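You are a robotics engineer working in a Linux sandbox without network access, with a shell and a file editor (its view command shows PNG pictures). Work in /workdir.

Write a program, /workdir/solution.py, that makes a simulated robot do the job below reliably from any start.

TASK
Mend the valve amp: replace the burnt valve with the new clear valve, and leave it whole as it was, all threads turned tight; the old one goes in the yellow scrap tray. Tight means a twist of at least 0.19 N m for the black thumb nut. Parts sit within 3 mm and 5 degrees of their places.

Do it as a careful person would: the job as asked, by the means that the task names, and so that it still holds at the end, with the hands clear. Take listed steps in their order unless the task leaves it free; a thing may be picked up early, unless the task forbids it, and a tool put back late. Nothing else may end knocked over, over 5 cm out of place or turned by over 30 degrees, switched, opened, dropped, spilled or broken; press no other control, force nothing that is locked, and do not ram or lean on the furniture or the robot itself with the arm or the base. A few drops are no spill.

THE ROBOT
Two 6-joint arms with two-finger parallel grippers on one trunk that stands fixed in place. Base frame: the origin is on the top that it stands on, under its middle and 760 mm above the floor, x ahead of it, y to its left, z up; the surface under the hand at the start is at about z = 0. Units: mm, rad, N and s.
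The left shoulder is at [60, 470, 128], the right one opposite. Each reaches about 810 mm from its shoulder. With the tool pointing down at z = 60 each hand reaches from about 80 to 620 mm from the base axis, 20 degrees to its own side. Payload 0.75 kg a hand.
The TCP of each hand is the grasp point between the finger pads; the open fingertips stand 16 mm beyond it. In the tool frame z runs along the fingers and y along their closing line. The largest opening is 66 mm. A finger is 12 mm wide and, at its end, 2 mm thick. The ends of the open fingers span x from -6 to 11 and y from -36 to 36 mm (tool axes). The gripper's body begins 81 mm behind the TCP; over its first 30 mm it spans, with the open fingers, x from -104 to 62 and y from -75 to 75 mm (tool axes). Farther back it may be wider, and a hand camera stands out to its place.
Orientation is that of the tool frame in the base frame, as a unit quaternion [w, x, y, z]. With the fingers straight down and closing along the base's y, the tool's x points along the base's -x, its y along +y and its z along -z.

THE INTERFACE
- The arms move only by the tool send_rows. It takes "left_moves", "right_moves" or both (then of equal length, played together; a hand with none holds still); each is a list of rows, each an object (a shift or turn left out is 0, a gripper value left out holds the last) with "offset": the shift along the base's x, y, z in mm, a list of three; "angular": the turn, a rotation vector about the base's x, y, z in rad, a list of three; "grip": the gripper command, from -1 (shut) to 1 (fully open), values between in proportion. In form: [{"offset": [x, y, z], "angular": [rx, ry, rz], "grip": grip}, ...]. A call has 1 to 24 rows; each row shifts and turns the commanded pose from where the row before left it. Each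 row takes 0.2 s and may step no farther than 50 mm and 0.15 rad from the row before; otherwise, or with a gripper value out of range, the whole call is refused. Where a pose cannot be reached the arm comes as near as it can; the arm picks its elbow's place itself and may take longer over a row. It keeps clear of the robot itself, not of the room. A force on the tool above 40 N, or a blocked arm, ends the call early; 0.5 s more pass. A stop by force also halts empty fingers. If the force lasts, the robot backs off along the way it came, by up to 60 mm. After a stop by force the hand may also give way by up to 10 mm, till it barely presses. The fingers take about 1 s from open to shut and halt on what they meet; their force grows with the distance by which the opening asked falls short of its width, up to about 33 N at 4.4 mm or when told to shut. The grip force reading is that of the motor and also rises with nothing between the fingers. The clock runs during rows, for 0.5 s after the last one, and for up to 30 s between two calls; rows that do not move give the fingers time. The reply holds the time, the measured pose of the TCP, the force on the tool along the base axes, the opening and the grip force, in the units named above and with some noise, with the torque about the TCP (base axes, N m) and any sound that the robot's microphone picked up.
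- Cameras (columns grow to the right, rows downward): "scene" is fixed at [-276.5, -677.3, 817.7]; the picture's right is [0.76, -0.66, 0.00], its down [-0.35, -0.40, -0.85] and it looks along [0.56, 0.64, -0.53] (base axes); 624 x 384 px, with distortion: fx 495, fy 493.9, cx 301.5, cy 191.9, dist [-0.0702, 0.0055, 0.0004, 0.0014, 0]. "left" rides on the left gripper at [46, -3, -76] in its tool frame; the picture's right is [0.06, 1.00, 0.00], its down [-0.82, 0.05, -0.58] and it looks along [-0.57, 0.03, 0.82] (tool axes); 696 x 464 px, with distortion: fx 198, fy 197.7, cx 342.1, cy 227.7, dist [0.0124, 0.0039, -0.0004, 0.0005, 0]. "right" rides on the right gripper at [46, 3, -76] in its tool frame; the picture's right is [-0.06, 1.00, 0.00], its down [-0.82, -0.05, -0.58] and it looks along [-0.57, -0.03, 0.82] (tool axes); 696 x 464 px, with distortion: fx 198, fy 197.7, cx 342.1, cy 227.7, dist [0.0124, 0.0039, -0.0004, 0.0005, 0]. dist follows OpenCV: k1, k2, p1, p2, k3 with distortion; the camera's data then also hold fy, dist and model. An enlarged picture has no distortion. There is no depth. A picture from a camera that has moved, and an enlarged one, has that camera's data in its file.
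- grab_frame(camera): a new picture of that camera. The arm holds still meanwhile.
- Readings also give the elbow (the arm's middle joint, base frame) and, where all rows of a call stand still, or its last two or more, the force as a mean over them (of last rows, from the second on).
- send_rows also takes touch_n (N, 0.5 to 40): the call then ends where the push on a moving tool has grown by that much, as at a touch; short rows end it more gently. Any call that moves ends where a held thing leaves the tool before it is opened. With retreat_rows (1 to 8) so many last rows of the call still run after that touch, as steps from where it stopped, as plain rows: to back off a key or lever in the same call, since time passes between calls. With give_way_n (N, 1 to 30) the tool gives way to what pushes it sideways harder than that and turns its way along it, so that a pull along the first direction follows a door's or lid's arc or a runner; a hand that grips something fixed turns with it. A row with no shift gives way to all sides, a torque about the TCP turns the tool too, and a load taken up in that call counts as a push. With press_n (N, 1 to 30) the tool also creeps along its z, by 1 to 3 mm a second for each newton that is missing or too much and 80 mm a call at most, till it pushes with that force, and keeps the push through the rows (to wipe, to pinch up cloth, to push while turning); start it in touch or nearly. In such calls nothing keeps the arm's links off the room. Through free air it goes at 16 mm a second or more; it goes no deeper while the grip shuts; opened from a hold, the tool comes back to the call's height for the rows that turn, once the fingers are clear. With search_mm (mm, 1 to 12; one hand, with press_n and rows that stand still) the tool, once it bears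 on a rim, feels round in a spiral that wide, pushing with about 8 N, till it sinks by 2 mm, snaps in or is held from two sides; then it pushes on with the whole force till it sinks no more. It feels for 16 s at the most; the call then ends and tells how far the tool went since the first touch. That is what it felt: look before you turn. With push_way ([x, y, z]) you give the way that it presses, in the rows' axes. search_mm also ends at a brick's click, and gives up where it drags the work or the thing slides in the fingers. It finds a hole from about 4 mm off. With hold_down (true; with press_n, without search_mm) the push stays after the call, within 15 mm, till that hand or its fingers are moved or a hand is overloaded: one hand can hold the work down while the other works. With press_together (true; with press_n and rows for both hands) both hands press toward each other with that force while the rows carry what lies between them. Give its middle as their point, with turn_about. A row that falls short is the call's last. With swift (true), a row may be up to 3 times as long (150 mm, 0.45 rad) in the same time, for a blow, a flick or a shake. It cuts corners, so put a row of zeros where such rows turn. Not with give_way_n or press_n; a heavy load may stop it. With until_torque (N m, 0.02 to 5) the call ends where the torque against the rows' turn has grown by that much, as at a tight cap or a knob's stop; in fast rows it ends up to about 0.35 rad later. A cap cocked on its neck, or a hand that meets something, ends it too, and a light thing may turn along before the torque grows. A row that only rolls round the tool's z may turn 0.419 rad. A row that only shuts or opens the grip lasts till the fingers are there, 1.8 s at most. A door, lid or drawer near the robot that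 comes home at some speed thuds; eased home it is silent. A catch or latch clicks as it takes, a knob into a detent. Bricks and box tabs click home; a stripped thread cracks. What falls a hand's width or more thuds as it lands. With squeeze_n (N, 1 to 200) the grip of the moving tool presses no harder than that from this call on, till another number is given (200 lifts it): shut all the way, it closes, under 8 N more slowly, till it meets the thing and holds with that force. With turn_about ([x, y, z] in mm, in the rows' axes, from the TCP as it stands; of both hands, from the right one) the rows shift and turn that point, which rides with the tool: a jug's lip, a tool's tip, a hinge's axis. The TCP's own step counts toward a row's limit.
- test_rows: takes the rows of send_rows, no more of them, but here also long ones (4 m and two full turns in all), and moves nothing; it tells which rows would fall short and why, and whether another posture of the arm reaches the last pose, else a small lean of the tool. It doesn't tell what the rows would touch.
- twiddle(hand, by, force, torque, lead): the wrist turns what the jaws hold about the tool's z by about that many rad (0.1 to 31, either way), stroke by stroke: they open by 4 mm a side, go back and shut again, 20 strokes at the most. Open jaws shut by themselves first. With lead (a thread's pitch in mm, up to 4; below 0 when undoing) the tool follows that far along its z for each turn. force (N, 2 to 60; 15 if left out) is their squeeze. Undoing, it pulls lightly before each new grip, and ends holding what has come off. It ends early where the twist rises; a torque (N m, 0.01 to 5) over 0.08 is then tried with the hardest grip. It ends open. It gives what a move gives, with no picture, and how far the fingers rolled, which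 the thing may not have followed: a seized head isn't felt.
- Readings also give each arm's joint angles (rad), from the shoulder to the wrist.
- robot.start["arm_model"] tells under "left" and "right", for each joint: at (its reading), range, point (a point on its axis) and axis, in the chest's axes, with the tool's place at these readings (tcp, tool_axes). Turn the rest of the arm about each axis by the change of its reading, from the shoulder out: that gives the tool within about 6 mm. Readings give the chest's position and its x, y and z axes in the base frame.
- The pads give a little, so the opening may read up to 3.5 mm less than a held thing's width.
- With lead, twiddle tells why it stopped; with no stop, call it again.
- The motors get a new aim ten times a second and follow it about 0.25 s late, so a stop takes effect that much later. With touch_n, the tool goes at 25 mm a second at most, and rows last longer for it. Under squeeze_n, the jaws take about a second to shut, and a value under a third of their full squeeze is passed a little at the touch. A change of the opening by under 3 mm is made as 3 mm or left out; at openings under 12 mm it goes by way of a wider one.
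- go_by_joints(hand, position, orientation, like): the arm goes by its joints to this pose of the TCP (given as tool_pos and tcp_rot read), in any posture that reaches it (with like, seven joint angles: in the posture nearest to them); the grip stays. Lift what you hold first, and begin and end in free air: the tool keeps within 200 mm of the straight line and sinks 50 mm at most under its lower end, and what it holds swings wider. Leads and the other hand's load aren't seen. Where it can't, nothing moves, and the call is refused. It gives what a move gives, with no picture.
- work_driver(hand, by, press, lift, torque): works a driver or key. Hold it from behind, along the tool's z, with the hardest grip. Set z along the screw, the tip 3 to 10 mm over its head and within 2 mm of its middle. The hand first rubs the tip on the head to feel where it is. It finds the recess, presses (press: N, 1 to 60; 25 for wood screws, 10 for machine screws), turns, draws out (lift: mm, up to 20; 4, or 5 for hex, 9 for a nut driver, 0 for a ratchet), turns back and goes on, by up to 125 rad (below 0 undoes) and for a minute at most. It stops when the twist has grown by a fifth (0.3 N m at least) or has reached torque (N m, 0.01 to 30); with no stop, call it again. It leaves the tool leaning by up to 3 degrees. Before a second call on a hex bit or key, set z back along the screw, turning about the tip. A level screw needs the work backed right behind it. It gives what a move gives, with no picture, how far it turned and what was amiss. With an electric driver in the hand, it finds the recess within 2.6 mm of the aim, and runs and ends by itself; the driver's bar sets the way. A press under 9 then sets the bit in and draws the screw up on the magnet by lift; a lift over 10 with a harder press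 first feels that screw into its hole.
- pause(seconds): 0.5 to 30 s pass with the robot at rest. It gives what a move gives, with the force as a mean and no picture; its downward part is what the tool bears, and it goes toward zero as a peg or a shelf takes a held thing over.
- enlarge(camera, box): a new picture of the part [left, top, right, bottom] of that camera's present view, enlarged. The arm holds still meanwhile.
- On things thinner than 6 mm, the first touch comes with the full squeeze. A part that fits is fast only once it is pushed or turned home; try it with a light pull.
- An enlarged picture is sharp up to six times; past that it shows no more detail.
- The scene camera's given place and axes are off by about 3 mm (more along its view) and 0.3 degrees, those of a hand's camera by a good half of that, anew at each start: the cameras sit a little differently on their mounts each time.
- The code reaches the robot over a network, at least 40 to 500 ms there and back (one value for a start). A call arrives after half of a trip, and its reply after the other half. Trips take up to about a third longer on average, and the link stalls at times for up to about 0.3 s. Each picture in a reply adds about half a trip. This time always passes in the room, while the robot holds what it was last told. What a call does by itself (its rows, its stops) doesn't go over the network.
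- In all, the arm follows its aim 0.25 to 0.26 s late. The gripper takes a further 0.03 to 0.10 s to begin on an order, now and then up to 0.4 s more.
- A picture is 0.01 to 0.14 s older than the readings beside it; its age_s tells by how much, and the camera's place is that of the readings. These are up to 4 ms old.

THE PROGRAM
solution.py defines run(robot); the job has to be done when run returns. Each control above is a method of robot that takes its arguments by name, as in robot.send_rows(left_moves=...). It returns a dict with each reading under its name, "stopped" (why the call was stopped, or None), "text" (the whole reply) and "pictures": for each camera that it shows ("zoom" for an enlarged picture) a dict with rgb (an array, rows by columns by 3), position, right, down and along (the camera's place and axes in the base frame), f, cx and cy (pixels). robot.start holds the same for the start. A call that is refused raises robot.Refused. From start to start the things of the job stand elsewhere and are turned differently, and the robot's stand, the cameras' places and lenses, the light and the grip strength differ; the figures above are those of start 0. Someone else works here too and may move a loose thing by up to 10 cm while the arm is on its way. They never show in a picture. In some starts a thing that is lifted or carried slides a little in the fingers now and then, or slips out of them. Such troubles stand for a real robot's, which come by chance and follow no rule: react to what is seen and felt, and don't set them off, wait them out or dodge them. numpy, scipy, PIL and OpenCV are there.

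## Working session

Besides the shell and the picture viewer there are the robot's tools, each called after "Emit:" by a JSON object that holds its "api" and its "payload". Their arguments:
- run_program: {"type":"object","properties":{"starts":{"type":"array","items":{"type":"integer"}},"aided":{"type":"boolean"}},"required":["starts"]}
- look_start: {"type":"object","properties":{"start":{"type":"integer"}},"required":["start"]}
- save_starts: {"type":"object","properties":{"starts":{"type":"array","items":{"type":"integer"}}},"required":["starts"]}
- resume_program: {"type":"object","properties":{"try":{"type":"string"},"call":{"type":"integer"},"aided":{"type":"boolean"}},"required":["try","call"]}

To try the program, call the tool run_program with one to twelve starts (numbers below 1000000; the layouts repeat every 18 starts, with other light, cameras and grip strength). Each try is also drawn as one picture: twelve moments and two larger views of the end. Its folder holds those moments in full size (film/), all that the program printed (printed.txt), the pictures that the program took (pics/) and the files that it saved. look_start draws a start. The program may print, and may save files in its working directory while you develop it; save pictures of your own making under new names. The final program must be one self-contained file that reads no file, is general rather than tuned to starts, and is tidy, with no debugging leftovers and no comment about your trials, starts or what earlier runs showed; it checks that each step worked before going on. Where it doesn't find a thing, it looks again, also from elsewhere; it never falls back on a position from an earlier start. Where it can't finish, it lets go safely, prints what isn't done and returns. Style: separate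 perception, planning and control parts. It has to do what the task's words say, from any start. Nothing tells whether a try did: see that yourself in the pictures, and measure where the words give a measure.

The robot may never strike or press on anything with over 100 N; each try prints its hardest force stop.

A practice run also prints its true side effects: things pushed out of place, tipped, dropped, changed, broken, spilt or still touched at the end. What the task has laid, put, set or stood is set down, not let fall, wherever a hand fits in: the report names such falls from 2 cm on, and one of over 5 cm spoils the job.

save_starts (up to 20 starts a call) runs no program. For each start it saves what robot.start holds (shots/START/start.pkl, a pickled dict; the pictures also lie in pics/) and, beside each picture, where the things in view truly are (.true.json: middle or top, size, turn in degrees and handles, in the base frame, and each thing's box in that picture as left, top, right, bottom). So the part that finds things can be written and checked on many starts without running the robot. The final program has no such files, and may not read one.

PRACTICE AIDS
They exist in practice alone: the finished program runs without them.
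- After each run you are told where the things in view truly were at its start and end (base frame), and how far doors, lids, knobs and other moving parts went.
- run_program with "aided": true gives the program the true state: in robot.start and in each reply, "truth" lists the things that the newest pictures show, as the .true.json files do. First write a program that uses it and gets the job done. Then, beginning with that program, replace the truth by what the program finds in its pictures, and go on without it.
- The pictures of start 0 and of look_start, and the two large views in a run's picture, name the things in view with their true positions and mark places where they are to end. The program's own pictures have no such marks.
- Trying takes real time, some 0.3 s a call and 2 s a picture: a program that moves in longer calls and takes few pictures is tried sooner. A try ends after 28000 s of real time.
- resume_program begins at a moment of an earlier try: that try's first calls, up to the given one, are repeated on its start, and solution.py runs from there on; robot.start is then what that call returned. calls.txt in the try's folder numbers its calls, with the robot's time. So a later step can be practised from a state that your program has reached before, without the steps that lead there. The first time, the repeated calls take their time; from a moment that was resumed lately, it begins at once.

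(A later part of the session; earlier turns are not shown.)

View /workdir/v/m.png

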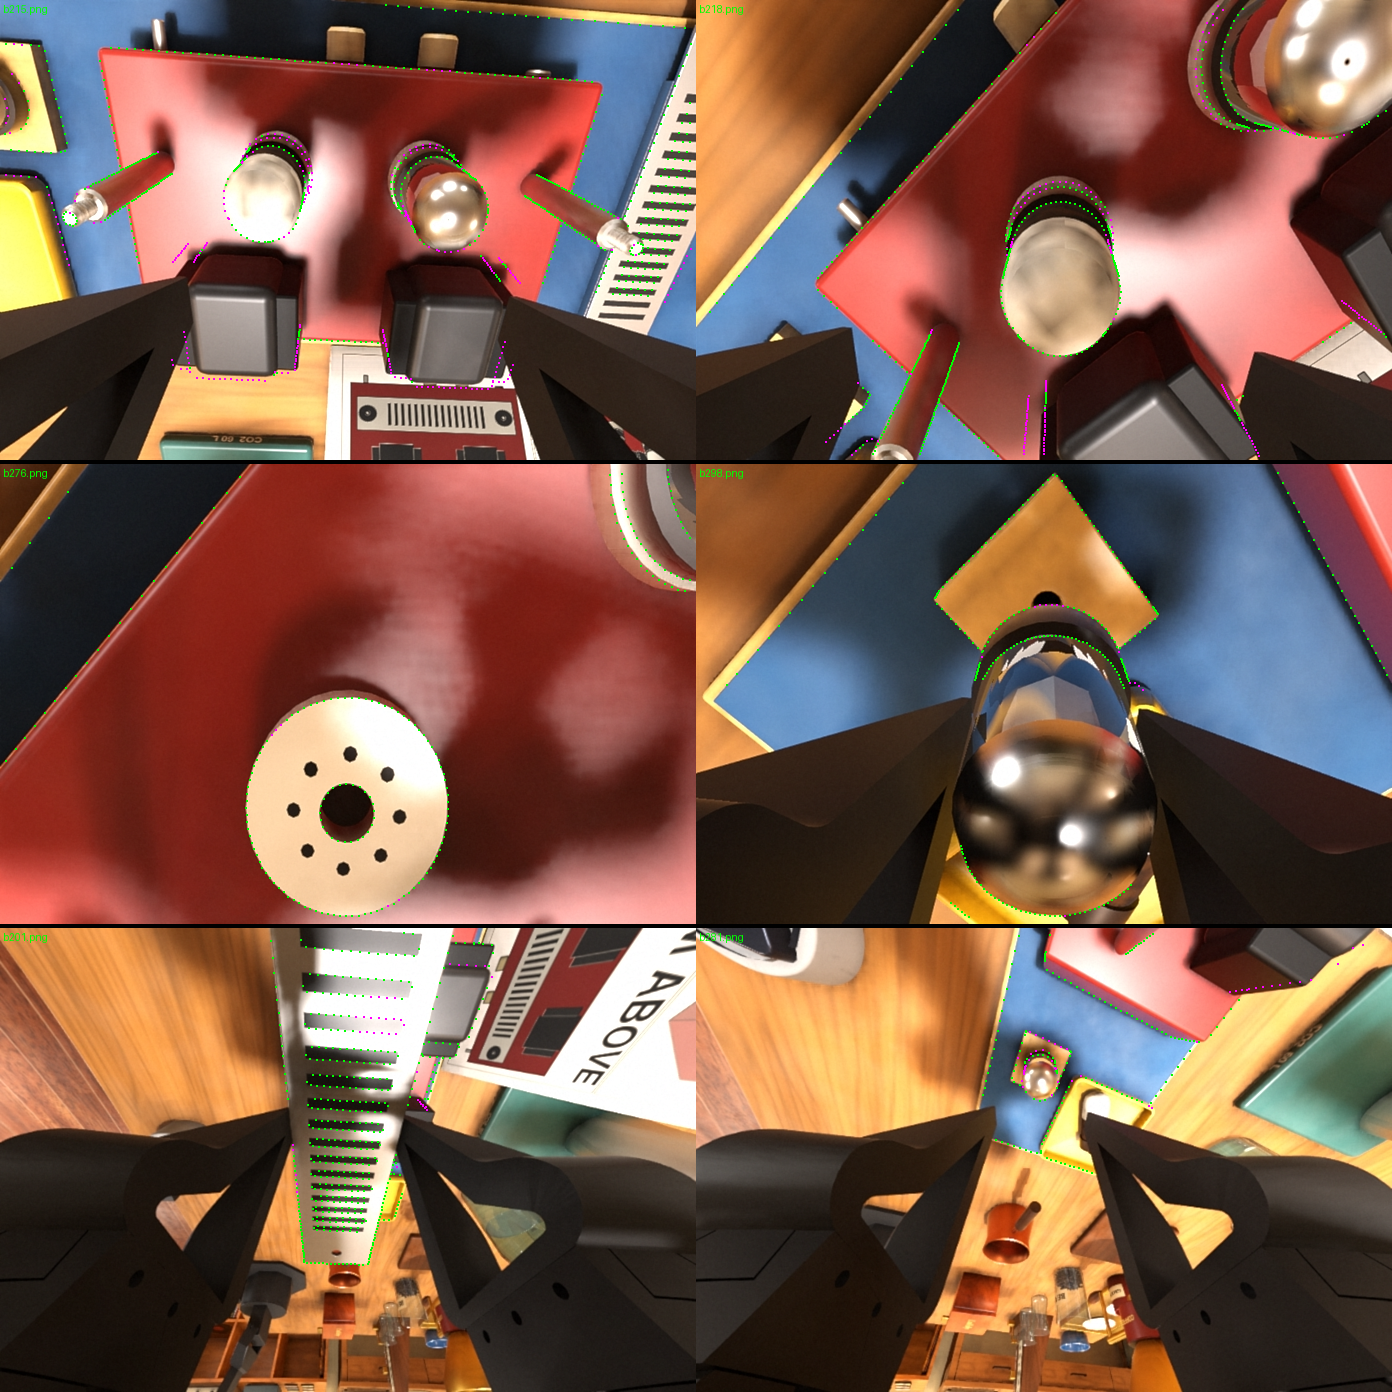

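```bash
cd /workdir; ls; wc -l src/* dev/*.py; cat src/p1_geometry.py src/p2_parts.py
```

```text
__pycache__
dev
pics
runs
shots
solution.py
src
start0
v
   128 src/p1_geometry.py
    80 src/p2_parts.py
   298 src/p3_perception.py
   102 src/p5_control.py
   719 dev/S.py
    72 dev/ba.py
    63 dev/dbg.py
    12 dev/e1.py
    27 dev/e2.py
    12 dev/e3.py
    43 dev/e4.py
   114 dev/fit0.py
    51 dev/geo.py
    43 dev/lib0.py
    10 dev/mont.py
    11 dev/t1.py
    21 dev/t2.py
    29 dev/t3.py
    13 dev/t4.py
    13 dev/t5.py
    12 dev/t6.py
    48 dev/x0.py
    16 dev/x1.py
    20 dev/x2.py
     7 dev/x3.py
    28 dev/x4.py
    29 dev/x5.py
    22 dev/x6.py
  2043 total
"""Mend the valve amp: guard off, burnt valve to the scrap tray, new valve in, guard and nuts back.

Units are mm, rad, N and s. Poses are 4 x 4 matrices, twists are (shift, turn) six-vectors.
"""
import cv2
import numpy as np
from numpy.linalg import norm
from scipy.ndimage import gaussian_filter1d
from scipy.spatial import ConvexHull
from scipy.spatial.transform import Rotation

DEG = np.pi / 180


# ======================================================================================
# Geometry
# ======================================================================================

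def rot(vector):
    return cv2.Rodrigues(np.array(vector, float))[0]


def rotvec(matrix):
    return Rotation.from_matrix(matrix).as_rotvec()


def frame(rotation=None, origin=(0, 0, 0)):
    pose = np.eye(4)
    pose[:3, 3] = origin
    if rotation is not None:
        pose[:3, :3] = rotation
    return pose


def axes_frame(axes, origin):
    return frame(Rotation.from_matrix(np.array(axes, float).T).as_matrix(), origin)


def shift(x=0.0, y=0.0, z=0.0):
    return frame(None, (x, y, z))


def upright(origin, yaw=0.0):
    return frame(rot((0, 0, yaw)), origin)


def small(twist):
    return frame(rot(twist[3:]), twist[:3])


def inverse(pose):
    return frame(pose[:3, :3].T, -pose[:3, :3].T @ pose[:3, 3])


def apply(pose, points):
    return np.asarray(points, float) @ pose[:3, :3].T + pose[:3, 3]


def gap(start, goal):
    """The shift and turn, in base axes, that lead from one pose to another."""
    return np.r_[goal[:3, 3] - start[:3, 3], rotvec(goal[:3, :3] @ start[:3, :3].T)]


def moved(pose, twist):
    return frame(rot(twist[3:]) @ pose[:3, :3], pose[:3, 3] + twist[:3])


def twist_map(pose):
    """Maps a twist in a frame's own axes to the same motion about the base's origin."""
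    result = np.zeros((6, 6))
    result[:3, :3] = result[3:, 3:] = pose[:3, :3]
    result[:3, 3:] = np.cross(pose[:3, 3], pose[:3, :3].T).T
    return result


def yaw_of(pose):
    """The heading that lies square to the frame's y axis."""
    return np.arctan2(-pose[0, 1], pose[1, 1])


def wrap(angle, period=2 * np.pi):
    return (angle + period / 2) % period - period / 2


def pointing_down(point, yaw, lean=0.0):
    """A tool pose with the camera behind the fingers, which lean forward along the heading."""
    return frame(rot((0, 0, yaw)) @ rot((0, np.pi - lean, 0)), point)


class Chain:
    """The kinematics of one arm, from the robot's own description of it."""

    def __init__(self, start, side):
        model = start["arm_model"][side]
        chest = axes_frame(start["chest axes"], start["chest position"])
        self.live = [i for i, axis in enumerate(model["axis"]) if norm(axis) > 0.5]
        self.zero = np.array(model["at"])[self.live]
        self.limits = np.array(model["range"])[self.live]
        self.points = apply(chest, np.array(model["point"])[self.live])
        axes = np.array(model["axis"])[self.live] @ chest[:3, :3].T
        self.axes = axes / norm(axes, axis=1, keepdims=True)
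        self.tool = chest @ axes_frame(model["tool_axes"], model["tcp"])

    def forward(self, joints):
        """The tool's pose, and each joint's twist about the base's origin as a column."""
        pose, axes, points = np.eye(4), [], []
        for axis, point, angle in zip(self.axes, self.points, joints - self.zero):
            axes.append(pose[:3, :3] @ axis)
            points.append(apply(pose, point))
            turn = rot(axis * angle)
            pose = pose @ frame(turn, point - turn @ point)
        return pose @ self.tool, np.hstack([np.cross(points, axes), axes]).T

    def solve(self, goal, joints):
        """The joint angles next to the given ones that reach the goal, or None."""
        for _ in range(25):
            pose, twists = self.forward(joints)
            error = gap(pose, goal)
            if norm(error[:3]) < 0.01 and norm(error[3:]) < 5e-5:
                return joints
            twists[:3] += np.cross(twists[3:].T, pose[:3, 3]).T
            step = np.linalg.lstsq(twists, error, rcond=None)[0]
            joints = joints + step * min(1.0, 0.4 / norm(step))
        return None

    def allows(self, joints, margin=0.06):
        return joints is not None and bool(np.all((joints > self.limits[:, 0] + margin)
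                                                  & (joints < self.limits[:, 1] - margin)))


# ======================================================================================
# The parts: their shapes, each in its own frame with z up
# ======================================================================================

class Solid:
    """A convex piece of a part, or a flat marking on it.

    The cue says how its outline stands out in a picture (None: it only hides other things);
    clear is how far from that outline, in mm, no other edge can be taken for it.
    """

    def __init__(self, points, cue=None, clear=0.0):
        self.points, self.cue, self.clear = np.array(points, float), cue, clear
        self.planes = None
        if np.ptp(self.points[:, 2]) > 0:
            self.planes = np.unique(ConvexHull(self.points).equations.round(5), axis=0)


def box(half_x, half_y, heights, at=(0, 0), radius=0.0):
    """The corners of a box whose upright edges may be rounded."""
    angles = np.radians([a + b for a in (0, 90, 180, 270) for b in (1, 30, 60, 89)])
    ways = np.column_stack([np.cos(angles), np.sin(angles)])
    rim = at + np.sign(ways) * (half_x - radius, half_y - radius) + radius * ways
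    return [(x, y, z) for x, y in np.unique(rim, axis=0) for z in heights]


def soft_box(half_x, half_y, heights, at, radius):
    """The corners of a box whose upright and upper edges are rounded."""
    points = box(half_x, half_y, heights[:1], at, radius)
    for angle in np.radians([0, 30, 60, 90]):
        inset = radius * (1 - np.cos(angle))
        points += box(half_x - inset, half_y - inset, [heights[1] - radius * (1 - np.sin(angle))], at, radius - inset)
    return points


def lathe(profile, at=(0, 0)):
    angles = np.arange(32) * np.pi / 16
    return [(at[0] + r * np.cos(a), at[1] + r * np.sin(a), z) for r, z in profile for a in angles]


def cylinder(radius, heights, at=(0, 0)):
    return lathe([(radius, z) for z in heights], at)


MAT_HALF = (95.65, 295.35)
MAT_HEIGHT = 11.0
BLOCK_AT = (-45.0, -185.3)
BLOCK_HEIGHT = 13.5
CHASSIS_HEIGHT = 48.0
STUDS = ((-25.0, -92.0), (-25.0, 92.0))
STUD_HEIGHT = 153.0
SOCKETS = ((-25.0, -36.0), (-25.0, 36.0))
SOCKET_HEIGHT = 63.0
GUARD_HEIGHT = 141.0
GUARD_DEPTH = 13.0
NUT_RADIUS = 12.2
NUT_HEIGHT = 12.0
VALVE_RADIUS = 16.0
VALVE_HEIGHT = 68.0
PIN_LENGTH = 11.0
TRAY_HALF = (50.0, 55.0)
TRAY_FLOOR = 4.0
TRAY_HEIGHT = 22.0

BOARD = [Solid(box(*MAT_HALF, [0]), "blue", 60),
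         Solid(box(24.4, 24.4, [0, BLOCK_HEIGHT], BLOCK_AT), "warm", 15)]
AMP = [Solid(box(70, 115, [6, CHASSIS_HEIGHT], radius=4), "red", 60),
       *(Solid(box(27, 32, [CHASSIS_HEIGHT, 119], (36, y))) for y in (-55.5, 55.5)),
       Solid(box(8, 100, [12, 36], (-78, 0))),
       *(Solid(cylinder(17, [CHASSIS_HEIGHT, SOCKET_HEIGHT], at)) for at in SOCKETS),
       *(Solid(cylinder(4, [CHASSIS_HEIGHT, GUARD_HEIGHT - 2], at)) for at in STUDS),
       *(Solid(cylinder(2.1, [STUD_HEIGHT], at), "light", 1.5) for at in STUDS)]
GUARD = [Solid(box(24, 106, [-1.5, 0]), "any", 8),
         Solid(box(24, 80, [-GUARD_DEPTH, -1.5])),
         *(Solid(box(15.95, 1.95, [0], (0, 9 * i)), "dark", 2.5) for i in range(-7, 8))]
NUT = [Solid(cylinder(NUT_RADIUS, [0, NUT_HEIGHT]), "dark", 8)]
VALVE = [Solid(lathe([(16, 0), (16, 14), (15, 54), (11, 64), (3, 68)]))]
TRAY = [Solid(box(*TRAY_HALF, [0, TRAY_HEIGHT], radius=8), "yellow", 40)]
```

```bash
cd /workdir; cat src/p3_perception.py src/p5_control.py
```

```text
# ======================================================================================
# Perception
# ======================================================================================

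def brightness(rgb):
    return rgb.sum(-1) + 45.0


CUES = {
    "blue": lambda c: 3 * (c[..., 2] - c[..., 0]) / brightness(c),
    "warm": lambda c: 3 * (c[..., 0] - c[..., 2]) / brightness(c),
    "red": lambda c: 3 * (c[..., 0] - (c[..., 1] + c[..., 2]) / 2) / brightness(c),
    "yellow": lambda c: 3 * (c[..., 1] - c[..., 2]) / brightness(c),
    "light": lambda c: np.log(brightness(c)),
    "dark": lambda c: -np.log(brightness(c)),
}


class Picture:
    """One picture with its lens. Points are given in the camera's own frame."""

    def __init__(self, data):
        self.rgb = np.asarray(data["rgb"], np.float32)
        self.size = np.array(self.rgb.shape[1::-1])
        self.focal = np.array([data["f"], data.get("fy", data["f"])])
        self.centre = np.array([data["cx"], data["cy"]])
        self.dist = np.array(data.get("dist", np.zeros(5)), float)
        self.pose = axes_frame([data["right"], data["down"], data["along"]], data["position"])
        self.lens = np.eye(4)

    def project(self, points):
        depth = np.maximum(points[..., 2], 1.0)
        x, y = points[..., 0] / depth, points[..., 1] / depth
        k1, k2, p1, p2, k3 = self.dist
        r2 = np.minimum(x * x + y * y, 6.0)
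        gain = 1 + r2 * (k1 + r2 * (k2 + r2 * k3))
        bent = np.stack([x * gain + 2 * p1 * x * y + p2 * (r2 + 2 * x * x),
                         y * gain + 2 * p2 * x * y + p1 * (r2 + 2 * y * y)], -1)
        return bent * self.focal + self.centre

    def shows(self, points, border=4):
        pixels = self.project(points)
        inside = np.all((pixels > border) & (pixels < self.size - 1 - border), axis=-1)
        return inside & (points[..., 2] > 15)

    def colours(self, pixels):
        pixels = pixels.astype(np.float32)
        return cv2.remap(self.rgb, pixels[..., 0], pixels[..., 1], cv2.INTER_LINEAR,
                         borderMode=cv2.BORDER_REPLICATE)

    def find_edges(self, pixels, normals, cue, reach):
        """Searches along each outward normal; gives the way to the best edge, and its strength."""
        steps = np.arange(-reach - 4, reach + 4.01, 0.5)
        lines = pixels[:, None] + steps[:, None] * normals[:, None]
        along = normals[:, None, ::-1] * (-1, 1)
        profile = sum(self.colours(lines + k * along) for k in (-1, 0, 1)) / 3
        change = 2 * gaussian_filter1d(profile, 1.5, axis=1, order=1)
        if cue == "any":
            strength = 1.7 * norm(change, axis=2) / gaussian_filter1d(brightness(profile), 3, axis=1)
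        else:
            strength = -2 * gaussian_filter1d(CUES[cue](profile), 2, axis=1, order=1)
        rows = np.arange(len(pixels))
        best = 8 + np.argmax((strength * np.exp(-0.35 * (steps / reach) ** 2))[:, 8:-8], axis=1)
        slope = np.einsum("nsc,nc->ns", change, profile[rows, best + 4] - profile[rows, best - 4])
        near = best[:, None] + np.arange(-3, 4)
        peak = near[rows, np.argmax(slope[rows[:, None], near], axis=1)]
        before, at, after = (slope[rows, peak + k] for k in (-1, 0, 1))
        fraction = np.clip(0.5 * (before - after) / np.minimum(before - 2 * at + after, -1e-6), -1, 1)
        return steps[peak] + 0.5 * fraction, strength[rows, best]


class Body:
    """A rigid thing whose pose is estimated, relative to the thing that carries it."""

    def __init__(self, name, solids, slot):
        self.name, self.solids, self.slot = name, solids, slot
        self.parent, self.seat = None, np.eye(4)


class World:
    """One Kalman filter over the arm's reading errors, the camera's mount and all parts' poses."""

    JOINT_ERROR = np.array([1.5, 1.5, 1.5, 2.5, 2.5, 3.0]) * DEG
    HAND_ERROR = np.array([0.7, 0.7, 0.7, 0.4 * DEG, 0.4 * DEG, 0.4 * DEG])
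    MOUNT_ERROR = np.array([1.2, 1.2, 1.2, 0.2 * DEG, 0.2 * DEG, 0.2 * DEG])

    def __init__(self, chain, mount):
        self.chain, self.joints, self.opening = chain, chain.zero, 66.0
        self.state, self.cov = np.zeros(6), np.diag(self.JOINT_ERROR ** 2)
        self.bodies = []
        self.hand = self.add("hand", [], None, np.eye(4), self.HAND_ERROR)
        self.camera = self.add("camera", [], self.hand, mount, self.MOUNT_ERROR)

    def add(self, name, solids, parent, seat, doubt):
        body = Body(name, solids, slice(len(self.state), len(self.state) + 6))
        self.state, self.cov = np.pad(self.state, (0, 6)), np.pad(self.cov, (0, 6))
        self.bodies.append(body)
        self.put(body, parent, seat, doubt)
        return body

    def put(self, body, parent, seat, doubt):
        """Starts a body's estimate anew, at this pose on this parent."""
        body.parent, body.seat = parent, seat
        self.state[body.slot] = self.cov[body.slot] = self.cov[:, body.slot] = 0
        self.loosen(body, doubt)

    def hand_over(self, body, parent, doubt):
        self.put(body, parent, inverse(self.pose(parent)) @ self.pose(body), doubt)

    def loosen(self, body, doubt):
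        self.cov[body.slot, body.slot] += np.diag(np.square(doubt))

    def follow(self, joints, opening):
        """Takes new joint readings; what was known of the hand's local error fades as it moves."""
        kept, slot = np.exp(-norm(joints - self.joints) / 0.3), self.hand.slot
        self.joints, self.opening = joints, opening
        self.state[slot] *= kept
        self.cov[slot] *= kept
        self.cov[:, slot] *= kept
        self.loosen(self.hand, self.HAND_ERROR * np.sqrt(1 - kept ** 2))

    def layout(self, state):
        """Each body's pose, and how it moves with the state."""
        result = {None: (np.eye(4), np.zeros((6, len(state))))}

        def place(body):
            if body not in result:
                base, sway = place(body.parent)
                sway = sway.copy()
                if body is self.hand:
                    base, sway[:, :6] = self.chain.forward(self.joints + state[:6])
                pose = base @ body.seat @ small(state[body.slot])
                sway[:, body.slot] = twist_map(frame((base @ body.seat)[:3, :3], pose[:3, 3]))
                result[body] = pose, sway
            return result[body]

        for body in self.bodies:
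            place(body)
        return result

    def pose(self, body):
        return self.layout(self.state)[body][0]

    def joints_for(self, pose, near):
        """The joint readings at which the hand truly has this pose, or None."""
        offsets = self.state[:6]
        joints = self.chain.solve(pose @ inverse(small(self.state[self.hand.slot])), near + offsets)
        return None if joints is None else joints - offsets


class Edges:
    """Points on a solid's outline (in its body's frame), and where the picture shows them."""

    def __init__(self, body, solid, points, pixels, normals, found):
        self.body, self.solid, self.points = body, solid, points
        self.pixels, self.normals, self.found = pixels, normals, found


class Fit:
    """Brings the outlines of the parts onto the edges in a picture of the hand's camera."""

    SPACING = 6.0

    def __init__(self, world, picture):
        self.world, self.picture = world, picture
        self.state, self.cov, self.edges = world.state, world.cov, []

    def outline(self, solid, to_view):
        """Evenly spread points of a solid's silhouette, with their pixels and outward normals."""
        corners = apply(to_view, solid.points)
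        if corners[:, 2].max() < 15:
            return None
        eye = inverse(to_view)[:3, 3]
        towards = solid.points - eye
        if solid.planes is None:
            if eye[2] < solid.points[0, 2] + 1:
                return None
            axis = np.array([0, 0, -1.0])
        else:
            axis = -solid.planes[np.argmax(solid.planes @ np.r_[eye, 1]), :3]
        if (towards @ axis).min() < 1:
            return None
        side = np.cross(axis, np.eye(3)[np.argmin(abs(axis))])
        flat = towards @ np.column_stack([side, np.cross(axis, side)]) / (towards @ axis)[:, None]
        ring = solid.points[ConvexHull(flat).vertices]
        ring = np.vstack([ring, ring[:1]])
        run = np.r_[0, np.cumsum(norm(np.diff(ring, axis=0), axis=1))]
        depth = max(norm(towards, axis=1).min(), 60.0)
        count = int(np.clip(run[-1] * self.picture.focal[0] / depth / self.SPACING, 12, 260))
        at = (np.arange(count) + 0.5) * run[-1] / count
        points, ahead, behind = (np.column_stack([np.interp(at + d, run, c, period=run[-1]) for c in ring.T])
                                 for d in (0, 0.4 * run[-1] / count, -0.4 * run[-1] / count))
        straight = norm(ahead - behind, axis=1) > 0.77 * run[-1] / count
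        keep = straight & self.picture.shows(apply(to_view, points))
        pixels, ahead, behind = (self.picture.project(apply(to_view, p[keep])) for p in (points, ahead, behind))
        normals = (ahead - behind)[:, ::-1] * (1, -1)
        return points[keep], pixels, normals / (norm(normals, axis=1, keepdims=True) + 1e-9)

    def hidden(self, points, layout, own=None, margin=0.0):
        """Which of these points (base frame) the fingers or other solids hide from the camera."""
        camera = layout[self.world.camera][0]
        result = behind_fingers(apply(inverse(camera), points), self.world.opening)
        for body in self.world.bodies:
            if not body.solids:
                continue
            to_body = inverse(layout[body][0])
            eye, ends = apply(to_body, camera[:3, 3]), apply(to_body, points)
            length = norm(ends - eye, axis=1)
            for solid in body.solids:
                if solid is own or solid.planes is None:
                    continue
                height = solid.planes @ np.r_[eye, 1] - margin
                rate = (ends - eye) @ solid.planes[:, :3].T
                cross = -height / np.where(abs(rate) < 1e-9, 1e-9, rate)
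                enters = np.where(rate < 0, cross, 0).max(1)
                leaves = np.where(rate >= 0, cross, np.inf).min(1)
                result |= (enters < leaves) & (enters < 1 - (1.5 + 2 * margin) / length)
        return result

    def match(self, reach):
        """Looks for the edges of all solids that can't be mistaken within this reach (pixels)."""
        layout = self.world.layout(self.state)
        to_camera = inverse(layout[self.world.camera][0] @ self.picture.lens)
        self.edges, drawn = [], []
        for body in self.world.bodies:
            to_view = to_camera @ layout[body][0]
            for solid in body.solids:
                depth = norm(apply(to_view, solid.points.mean(0)))
                if solid.cue and reach <= max(2.5, solid.clear * self.picture.focal[0] / depth):
                    outline = self.outline(solid, to_view)
                    if outline and len(outline[0]):
                        drawn.append((body, solid, *outline))
        if not drawn:
            return
        everything = np.vstack([apply(layout[body][0], points) for body, _, points, _, _ in drawn])
        seen = np.split(~self.hidden(everything, layout), np.cumsum([len(d[2]) for d in drawn])[:-1])
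        for (body, solid, points, pixels, normals), keep in zip(drawn, seen):
            if keep.any():
                way, strength = self.picture.find_edges(pixels[keep], normals[keep], solid.cue, reach)
                self.edges.append(Edges(body, solid, points[keep], pixels[keep] + way[:, None] * normals[keep],
                                        normals[keep], strength > 0.04))

    def misfit(self, edges, layout):
        """The misfit in pixels, its change with the state, and the misfit that is to be expected."""
        (pose, sway), (camera, camera_sway) = layout[edges.body], layout[self.world.camera]
        camera = camera @ self.picture.lens
        points = apply(pose, edges.points)
        seen = apply(inverse(camera), points)
        error = np.sum((self.picture.project(seen) - edges.pixels) * edges.normals, axis=1)
        scale = self.picture.focal[0] / seen[:, 2:]
        pull = scale * np.column_stack([edges.normals, -np.sum(edges.normals * seen[:, :2], axis=1) / seen[:, 2]])
        pull = pull @ camera[:3, :3].T
        slope = np.hstack([pull, np.cross(points, pull)]) @ (sway - camera_sway)
        return error, slope, np.hypot(0.35, 0.15 * norm(pull, axis=1))

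    def solve(self, reach):
        prior, cov = self.world.state, self.world.cov
        for _ in range(4 if self.edges else 0):
            layout = self.world.layout(self.state)
            error, slope, noise = map(np.concatenate, zip(*(self.misfit(e, layout) for e in self.edges)))
            noise = np.maximum(noise, reach / 8)
            weight = np.concatenate([e.found for e in self.edges]) / (1 + (error / noise) ** 2) / (3 * noise) ** 2
            information = slope.T @ (slope * weight[:, None])
            self.cov = np.linalg.solve(np.eye(len(prior)) + cov @ information, cov)
            self.state = prior + self.cov @ (slope.T @ (weight * (slope @ (self.state - prior) - error)))

    def track(self, doubt):
        """Fits from coarse to fine, beginning with a search as wide as this angle."""
        reach = max(doubt * self.picture.focal[0], 4.0)
        while True:
            self.match(max(round(reach), 2))
            self.solve(reach)
            if reach < 1.5:
                return self
            reach *= 0.55

    def agreement(self, body=None):
        """How many outline points (of one body, or all) are in view, and the share that lies on edges."""
        layout, good = self.world.layout(self.state), [np.zeros(0)]
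        for edges in self.edges:
            if body in (None, edges.body):
                error, _, noise = self.misfit(edges, layout)
                good.append(edges.found & (abs(error) < 2 * noise))
        good = np.concatenate(good)
        return len(good), good.sum() / max(len(good), 1)

    def accept(self):
        self.world.state, self.world.cov = self.state.copy(), (self.cov + self.cov.T) / 2


def behind_fingers(points, opening):
    """Which points (camera frame) lie behind the fingers, at this opening."""
    x, y = (points[:, :2] / np.maximum(points[:, 2:], 1.0)).T
    across, down = abs(x + 0.061 * y - 0.001), y - 0.061 * x + 0.228
    tip = opening * 0.0052
    return (down > -0.04 + 0.08 * (across - tip)) & (across > tip * (1 + 1.08 * np.maximum(down, 0)) - 0.035)


# ======================================================================================
# Control
# ======================================================================================

class Trouble(Exception):
    """A step did not work."""


class Arm:
    """Moves one hand to true poses, by way of the world's estimate of the reading errors."""

    PLAY = np.array([5.5, 10.0, 7.5, 2.0, 2.0, 5.0]) * 1e-3

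    def __init__(self, robot, side):
        self.robot, self.side, self.chain = robot, side, Chain(robot.start, side)
        self.mount = inverse(self.read_pose(robot.start)) @ Picture(robot.start["pictures"][side]).pose
        self.world = World(self.chain, shift(-2.8) @ self.mount)
        self.lag = np.zeros(6)
        self.take(robot.start)
        self.aim = self.read_pose(robot.start)[:3, :3]

    def read_pose(self, reply):
        w, x, y, z = reply[self.side + "_tcp_rot"]
        return frame(Rotation.from_quat([x, y, z, w]).as_matrix(), reply[self.side + "_tool_pos"])

    def take(self, reply):
        rough = np.array(reply[self.side + "_joint angles"])[self.chain.live]
        joints = self.chain.solve(self.read_pose(reply), rough)
        self.reply, self.opening = reply, reply[self.side + "_opening"]
        self.force = np.array(reply[self.side + "_wrist_force"])
        self.torque = np.array(reply[self.side + "_torque"])
        self.world.follow(rough if joints is None else joints, self.opening)
        return reply

    @property
    def pose(self):
        return self.world.pose(self.world.hand)

    def route(self, goal, step, turn=0.12, least=1):
        """Joint readings along the straight way to the goal, or None where the arm can't follow it."""
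        start = self.pose
        way = gap(start, goal)
        count = int(max(least, np.ceil(norm(way[:3]) / step), np.ceil(norm(way[3:]) / turn)))
        route = [self.world.joints]
        for k in range(1, count + 1):
            joints = self.world.joints_for(moved(start, way * k / count), route[-1])
            if not self.chain.allows(joints):
                return None
            route.append(joints)
        return route

    def rows_along(self, route):
        """Rows that follow a route and take up each joint's play where it turns round."""
        rows, last = [], self.chain.forward(route[0] + self.lag)[0]
        anchor = route[0].copy()
        for joints in route[1:]:
            going = abs(joints - anchor) > 1e-3
            self.lag = np.where(going, np.sign(joints - anchor) * self.PLAY, self.lag)
            anchor = np.where(going, joints, anchor)
            pose = self.chain.forward(joints + self.lag)[0]
            step, last = gap(last, pose), pose
            rows.append({"offset": step[:3].tolist(), "angular": step[3:].tolist()})
        return rows

    def send(self, rows, **options):
        """Plays the rows; True if they ran to their end."""
        for first in range(0, len(rows), 24):
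            self.take(self.robot.send_rows(**{self.side + "_moves": rows[first:first + 24]}, **options))
            for row in rows[first:first + 24]:
                self.aim = rot(row.get("angular", (0, 0, 0))) @ self.aim
            if self.reply["stopped"]:
                self.lag = np.zeros(6)
                return False
        return True

    def sync(self):
        """Commands the present pose outright, so that the commanded axes are known. Needs free air."""
        pose = self.chain.forward(self.world.joints)[0]
        x, y, z, w = Rotation.from_matrix(pose[:3, :3]).as_quat()
        self.take(self.robot.go_by_joints(hand=self.side, position=pose[:3, 3].tolist(), orientation=[float(w), float(x), float(y), float(z)],
                                          like=list(self.reply[self.side + "_joint angles"])))
        self.aim, self.lag = pose[:3, :3], np.zeros(6)

    def move(self, goal, step=30.0, least=1, **options):
        route = self.route(goal, step, least=least)
        if route is None:
            raise Trouble("a pose is out of the arm's reach")
        return self.send(self.rows_along(route), **options)

    def grip(self, opening, **options):
        self.send([{"grip": float(np.clip(opening / 33 - 1, -1, 1))}], **options)

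    def picture(self):
        return Picture(self.robot.grab_frame(camera=self.side)["pictures"][self.side])

    def close_up(self, whole, box):
        """An enlarged part of the view, of which a whole picture has just been taken."""
        picture = Picture(self.robot.enlarge(camera=self.side, box=[int(v) for v in box])["pictures"]["zoom"])
        picture.lens = frame(whole.pose[:3, :3].T @ picture.pose[:3, :3])
        return picture
```

```bash
cd /workdir; cat dev/dbg.py dev/x0.py dev/x6.py dev/mk.sh dev/lg.sh dev/ba.json
```

```text
# ---------------------------------------------------------------- development only
import pickle, base64, zlib, time
from PIL import Image
np.set_printoptions(precision=2,suppress=True,linewidth=170)
class Log:
    f=None; n=0; pics=0; calls=[]
def log(*a):
    if Log.f is None: Log.f=open('log.txt','w')
    print(*a,file=Log.f,flush=True)
def six(T): return np.r_[T[:3,3],np.degrees(rotvec(T[:3,:3]))]
def tsix(T): return np.r_[T[:3,3],np.degrees(rotvec(T[:3,:3]@pointing_down((0,0,0),yaw_of(T))[:3,:3].T))[:2],np.degrees(yaw_of(T))]
def dsix(d): return np.r_[d[:3],np.degrees(d[3:])]
class Spy:
    def __init__(s,robot,first=0): s.r=robot; s.start=robot.start; s.Refused=robot.Refused; Log.n=first; s.truth=robot.start.get('truth')
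    def __getattr__(s,name):
        f=getattr(s.r,name)
        def call(**k):
            r=f(**k); Log.n+=1
            Log.calls.append((name,k,{x:y for x,y in r.items() if x not in('pictures','text','truth')}))
            if r.get('truth'): s.truth=r['truth']
            if name not in('grab_frame','enlarge'):
                a={x:(y if not x.endswith('_moves') else '%d rows sum %s g %s'%(len(y),np.sum([w.get('offset',[0,0,0]) for w in y],0).round(1),y[-1].get('grip'))) for x,y in k.items()}
                side='right' if 'right_moves' in k or k.get('hand')=='right' else 'left'
                extra=[l for l in r['text'].split('\n') if not l.split(':')[0].strip() in r or l.startswith('stopped')]
                log('#%d'%Log.n,name,a,'t',r.get('t'),'p',r.get(side+'_tool_pos'),'F',r.get(side+'_wrist_force'),'T',r.get(side+'_torque'),'op',r.get(side+'_opening'),r.get(side+'_grip_force'),'STOP' if r['stopped'] else '',r['stopped'] or '',{x:y for x,y in r.items() if x not in KNOWN and not x.startswith(('left_','right_','left joints','right joints'))} or '')
                if name!='send_rows' or r['stopped'] or any(x in k for x in('press_n','search_mm')) or 'sound' in r['text']: log('   TEXT',[l for l in r['text'].split('\n') if not l.startswith(('left_','right_','chest','t:','left joints','right joints')) or 'left_mean' in l])
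            return r
        return call
KNOWN={'stopped','text','t','chest position','chest axes','pictures','truth','taken'}
def draw(fit,fn,k=1):
    im=np.clip(fit.picture.rgb,0,255).astype(np.uint8)
    if k!=1: im=cv2.resize(im,None,fx=k,fy=k,interpolation=cv2.INTER_CUBIC)
    lay=fit.world.layout(fit.state)
    for e in fit.edges:
        err,_,noise=fit.misfit(e,lay); uv=e.pixels+err[:,None]*e.normals
        for a,g in zip(uv,e.found&(abs(err)<2*noise)):
            x,y=np.round((a+.5)*k-.5).astype(int); im[max(y,0):y+2,max(x,0):x+2]=(0,255,0) if g else (255,0,255)
    Image.fromarray(im).save(fn)
def keep(obj,fn):
    pickle.dump(obj,open(fn,'wb'))
def pack(o,seen=None):
    """plain data for checkpoints"""
    return zlib.compress(pickle.dumps(o))
def world_data(w):
    return dict(state=w.state.copy(),cov=w.cov.copy(),joints=w.joints.copy(),opening=w.opening,chain=dict(w.chain.__dict__),
        bodies=[(b.name,b.parent.name if b.parent else None,b.seat.copy(),bool(b.solids)) for b in w.bodies])
def shape_of(name): return dict(board=BOARD,amp=AMP,guard=GUARD,nut=NUT,valve=VALVE,tray=TRAY).get(name.split()[-1].rstrip('0123456789'),[])
def world_from(d):
    c=Chain.__new__(Chain); c.__dict__.update(d['chain']); w=World(c,np.eye(4)); w.joints=d['joints']; w.opening=d['opening']
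    for name,par,seat,has in d['bodies'][2:]: w.add(name,shape_of(name) if has else [],None,seat,np.zeros(6))
    by={b.name:b for b in w.bodies}
    for name,par,seat,has in d['bodies']: by[name].parent=by.get(par); by[name].seat=seat
    w.state=d['state'].copy(); w.cov=d['cov'].copy(); w.by=by
    return w
def save_look(world,pic,tag=''):
    name='L%03d%s'%(Log.n,tag)
    Image.fromarray(pic.rgb.astype(np.uint8)).save(name+'.png',compress_level=1)
    keep(dict(world=world_data(world),pic={k:v for k,v in pic.__dict__.items() if k!='rgb'}),name+'.pkl')
    return name
def load_look(name):
    d=pickle.load(open(name+'.pkl','rb')); p=Picture.__new__(Picture); p.__dict__.update(d['pic']); p.rgb=np.array(Image.open(name+'.png').convert('RGB'),np.float32)
    return world_from(d['world']),p
def sd(a,b,c,d=0,e=0,f=0): return np.array([a,b,c,d*DEG,e*DEG,f*DEG])
class X:
    def __init__(s,robot,ck=None):
        s.robot=Spy(robot,ck['n'] if ck else 0)
        if ck:
            s.arm=a=Arm.__new__(Arm); a.robot=s.robot; a.side='left'; a.world=world_from(ck['world']); a.chain=a.world.chain; a.lag=ck['lag']; a.mount=ck['mount']; a.aim=ck.get('aim',np.eye(3))
            if 'left_tool_pos' in robot.start: a.take(robot.start)
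            else: a.take(ck['reply'])
        else:
            s.arm=a=Arm(s.robot,'left'); w=a.world
            board=w.add('board',BOARD,None,shift(265,150,11),sd(4,4,2,.1,.1,1))
            amp=w.add('amp',AMP,board,np.eye(4),sd(4,4,.1,.03,.03,1))
            guard=w.add('guard',GUARD,amp,shift(-25,0,GUARD_HEIGHT),sd(.4,.4,.1,.1,.05,.2))
            for i in(0,1): w.add('nut%d'%i,NUT,amp,shift(*STUDS[i],GUARD_HEIGHT),sd(.1,.1,.1))
            for i in(0,1): w.add('valve%d'%i,VALVE,amp,shift(*SOCKETS[i],SOCKET_HEIGHT),sd(.1,.1,.1))
            w.add('valve2',VALVE,board,shift(*BLOCK_AT,14),sd(.5,.5,.1))
            w.add('tray',TRAY,board,shift(44,-232,0),sd(4,4,.1,0,0,2))
        s.w=a.world; s.b={b.name:b for b in s.w.bodies}
    def ck(s):
        keep(dict(n=Log.n,world=world_data(s.w),lag=s.arm.lag,mount=s.arm.mount,aim=s.arm.aim,reply={k:v for k,v in s.arm.reply.items() if k!='pictures'}),'ck%03d.pkl'%Log.n); log('CHECKPOINT',Log.n)
    def P(s,n): return s.w.pose(s.b[n])
    def look(s,doubt=2,box=None,use=True):
        pic=s.arm.picture() if box is None else s.arm.close_up(s.whole,box)
        if box is None: s.whole=pic
        name=save_look(s.w,pic); h0=inverse(s.P('amp'))@s.arm.pose
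        fit=Fit(s.w,pic).track(doubt*DEG); draw(fit,name+'_o.png')
        if use: fit.accept()
        log('#%d look'%Log.n,{b.name:'%d/%.2f'%fit.agreement(b) for b in s.w.bodies if fit.agreement(b)[0]},'hand',tsix(s.arm.pose),'corr',dsix(gap(h0,inverse(s.P('amp'))@s.arm.pose)))
    def settle(s,goal,n=3,tol=.4):
        for i in range(n):
            e=gap(s.arm.pose,goal); 
            if norm(e[:3])<tol and norm(e[3:])<.01: return
            s.arm.move(goal,least=2)
        log('   err',dsix(gap(s.arm.pose,goal)))
    def go(s,p,yaw,lean=0,n=0,**k):
        g=pointing_down(p,yaw*DEG,lean*DEG); r=s.arm.move(g,**k)
        if n: s.settle(g,n)
        return r
    def truth(s,*names):
        for t in (s.robot.truth or []):
            if any(n in t['name'] for n in names): log('   TRUTH',{k:v for k,v in t.items() if k in('name','centre','yaw','tilt','now','foot_top_z')})
    def scene(s,tag,box=(170,150,380,340)):
        r=s.robot.enlarge(camera='scene',box=list(box)); Image.fromarray(r['pictures']['zoom']['rgb']).save('S%03d%s.png'%(Log.n,tag))
    def roll(s,angle,rise=0,step=.4,**k):
        n=int(np.ceil(abs(angle)/step)); ax=s.arm.aim[:,2]
        return s.arm.send([{'offset':[0,0,rise/n],'angular':(ax*angle/n).tolist()}]*n,**k)
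    def rel(s,a,b): return six(inverse(s.P(b))@s.P(a))
    Z=(226,100,458,255)
def run(robot):
    x=X(robot,CK); a=x.arm; w=x.w; b=x.b
    x.go((240,114,190),-45); x.look(2,use=False); x.scene('a',(200,180,304,244)); x.scene('b',(200,215,304,279))
    x.go((245,114,225),-66); x.look(2); x.go((285,20,225),-66,20); x.look(3)
    T=np.array([309.,-80,15]); h=np.array([np.cos(66*DEG),-np.sin(66*DEG),0]); up=np.array([0,0,1.])
    L=a.pose[2,3]-x.P('valve0')[2,3]; log('valve in hand',x.rel('valve0','hand')); L=52+11
    C=T+h*30
    x.go(C-h*22+up*110,-66,20); x.look(2); x.look(1,box=(200,80,490,273),use=False)
    a.grip(0,squeeze_n=8)
    def arc(t): return C+L*(-h*np.sin(t)+up*np.cos(t))+up*4*np.sin(t)
    x.go(arc(20*DEG)+up*8,-66,20,n=1,step=10); x.look(1,use=False); x.truth('burnt','tray'); x.scene('',(260,230,400,330))
    for t in(20,35,50,62,72):
        x.go(arc(t*DEG)-up*2,-66,20,step=4); x.look(1,use=False); x.truth('burnt','tray')
    x.scene('',(260,230,400,330)); x.ck()
    a.grip(45); x.truth('burnt','tray'); a.move(shift(*(up*60-h*20))@a.pose); x.look(1,use=False); x.truth('burnt','tray')
    w.hand_over(b['valve0'],b['board'],sd(2,2,2)); b['valve0'].solids=[]
    x.go((280,0,225),-66,20); x.go((240,114,230),-45); x.look(3); x.go((250,104,170),-45); x.look(2); x.look(1,box=(270,60,420,160),use=False); x.ck()
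    x.go((240,114,230),-45); x.go((225,10,225),-72,5); x.look(2); x.go((220,-35,170),-72); x.look(2); x.look(1,box=(226,66,458,221),use=False)
    v=x.P('valve2')[:3,3]; x.go(v+(0,0,95),-45,n=1); x.look(2); x.look(1,box=(226,66,458,221),use=False); v=x.P('valve2')[:3,3]
    x.go(v+(0,0,52),-45,n=2,step=8); x.look(1); x.ck()
    a.grip(0,squeeze_n=200); x.look(1); x.look(1,box=x.Z,use=False); w.hand_over(b['valve2'],w.hand,sd(.5,.5,.5,1,1,1)); x.truth('clear')
    a.move(shift(z=20)@a.pose,step=3); x.look(1); x.truth('clear'); a.move(shift(z=40)@a.pose); x.look(1); x.look(1,box=x.Z,use=False); x.scene('a',(240,245,344,309)); x.truth('clear'); x.ck()
#!/bin/bash
# mk.sh EXPERIMENT [checkpoint.pkl]
cd /workdir
cat src/p*.py dev/dbg.py dev/x0.py > solution.py
if [ -n "$2" ]; then python - "$2" >> solution.py <<'P'
import sys,base64,zlib
print("CK=pickle.loads(zlib.decompress(base64.b64decode('%s')))"%base64.b64encode(zlib.compress(open(sys.argv[1],'rb').read())).decode())
P
else echo "CK=None" >> solution.py; fi
cat dev/$1.py >> solution.py
cat src/p*.py dev/dbg.py dev/x0.py > dev/S.py
python -m py_compile solution.py
#!/bin/bash
# compact log
sed -e "s/send_rows {'left_moves': //; s/ rows sum / r /; s/ g None//; s/'//g; s/   TRUTH {name: /   T /; s/, foot_top_z.*//; s/  */ /g" /workdir/runs/$1/log.txt | cut -c1-${2:-260}
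{"mhx": 95.34929585633627, "mhy": 295.075643040306, "bx": -44.70635677046386, "by": -185.02433186027176, "bh": 23.888868876836327, "bz": 14.147018258520859, "chx": 69.93649732335008, "chy": 114.73386230681709, "cz": 50.38556803682797, "cb": 7.61149380119802, "cr": 3.03788176625166, "tx": 36.67074826027107, "ty": 55.129045628950976, "thx": 23.626874296383818, "thy": 30.460512251052233, "tz": 102.56418381624033, "khx": 24.268650609622654, "khy": 20.407840411694394, "kz": 110.09663264473862, "kr": 1.1452671169140651, "sr": 17.180870819509266, "sz": 62.1386149399713, "hr": 4.608172244339818, "pr": 9.15, "prr": 1.1, "por": 5.425986890006244, "poz": 136.4818803082149, "st": 2.0558878121504214, "ghx": 23.88108147512812, "ghy": 105.81806282508632, "gt": 2.2302790319367634, "fl": 80.0, "ghr": 4.0, "sl": 15.914587443348422, "sw": 1.9393262686038792, "nr": 12.28194568980693, "vr": 15.805505001977549, "vb": 17.463160629850215, "gr": 14.463635348859876, "vz": 56.020273486118676, "v1": 12.522542099292654, "v1z": 62.975064530021044, "v2": 2.9999999999992784, "yhx": 48.99004600688465, "yhy": 53.1044015141523, "y0": 0.8623323218793568, "y1": 19.3036452986457, "yr": 2.858091187499193}
```

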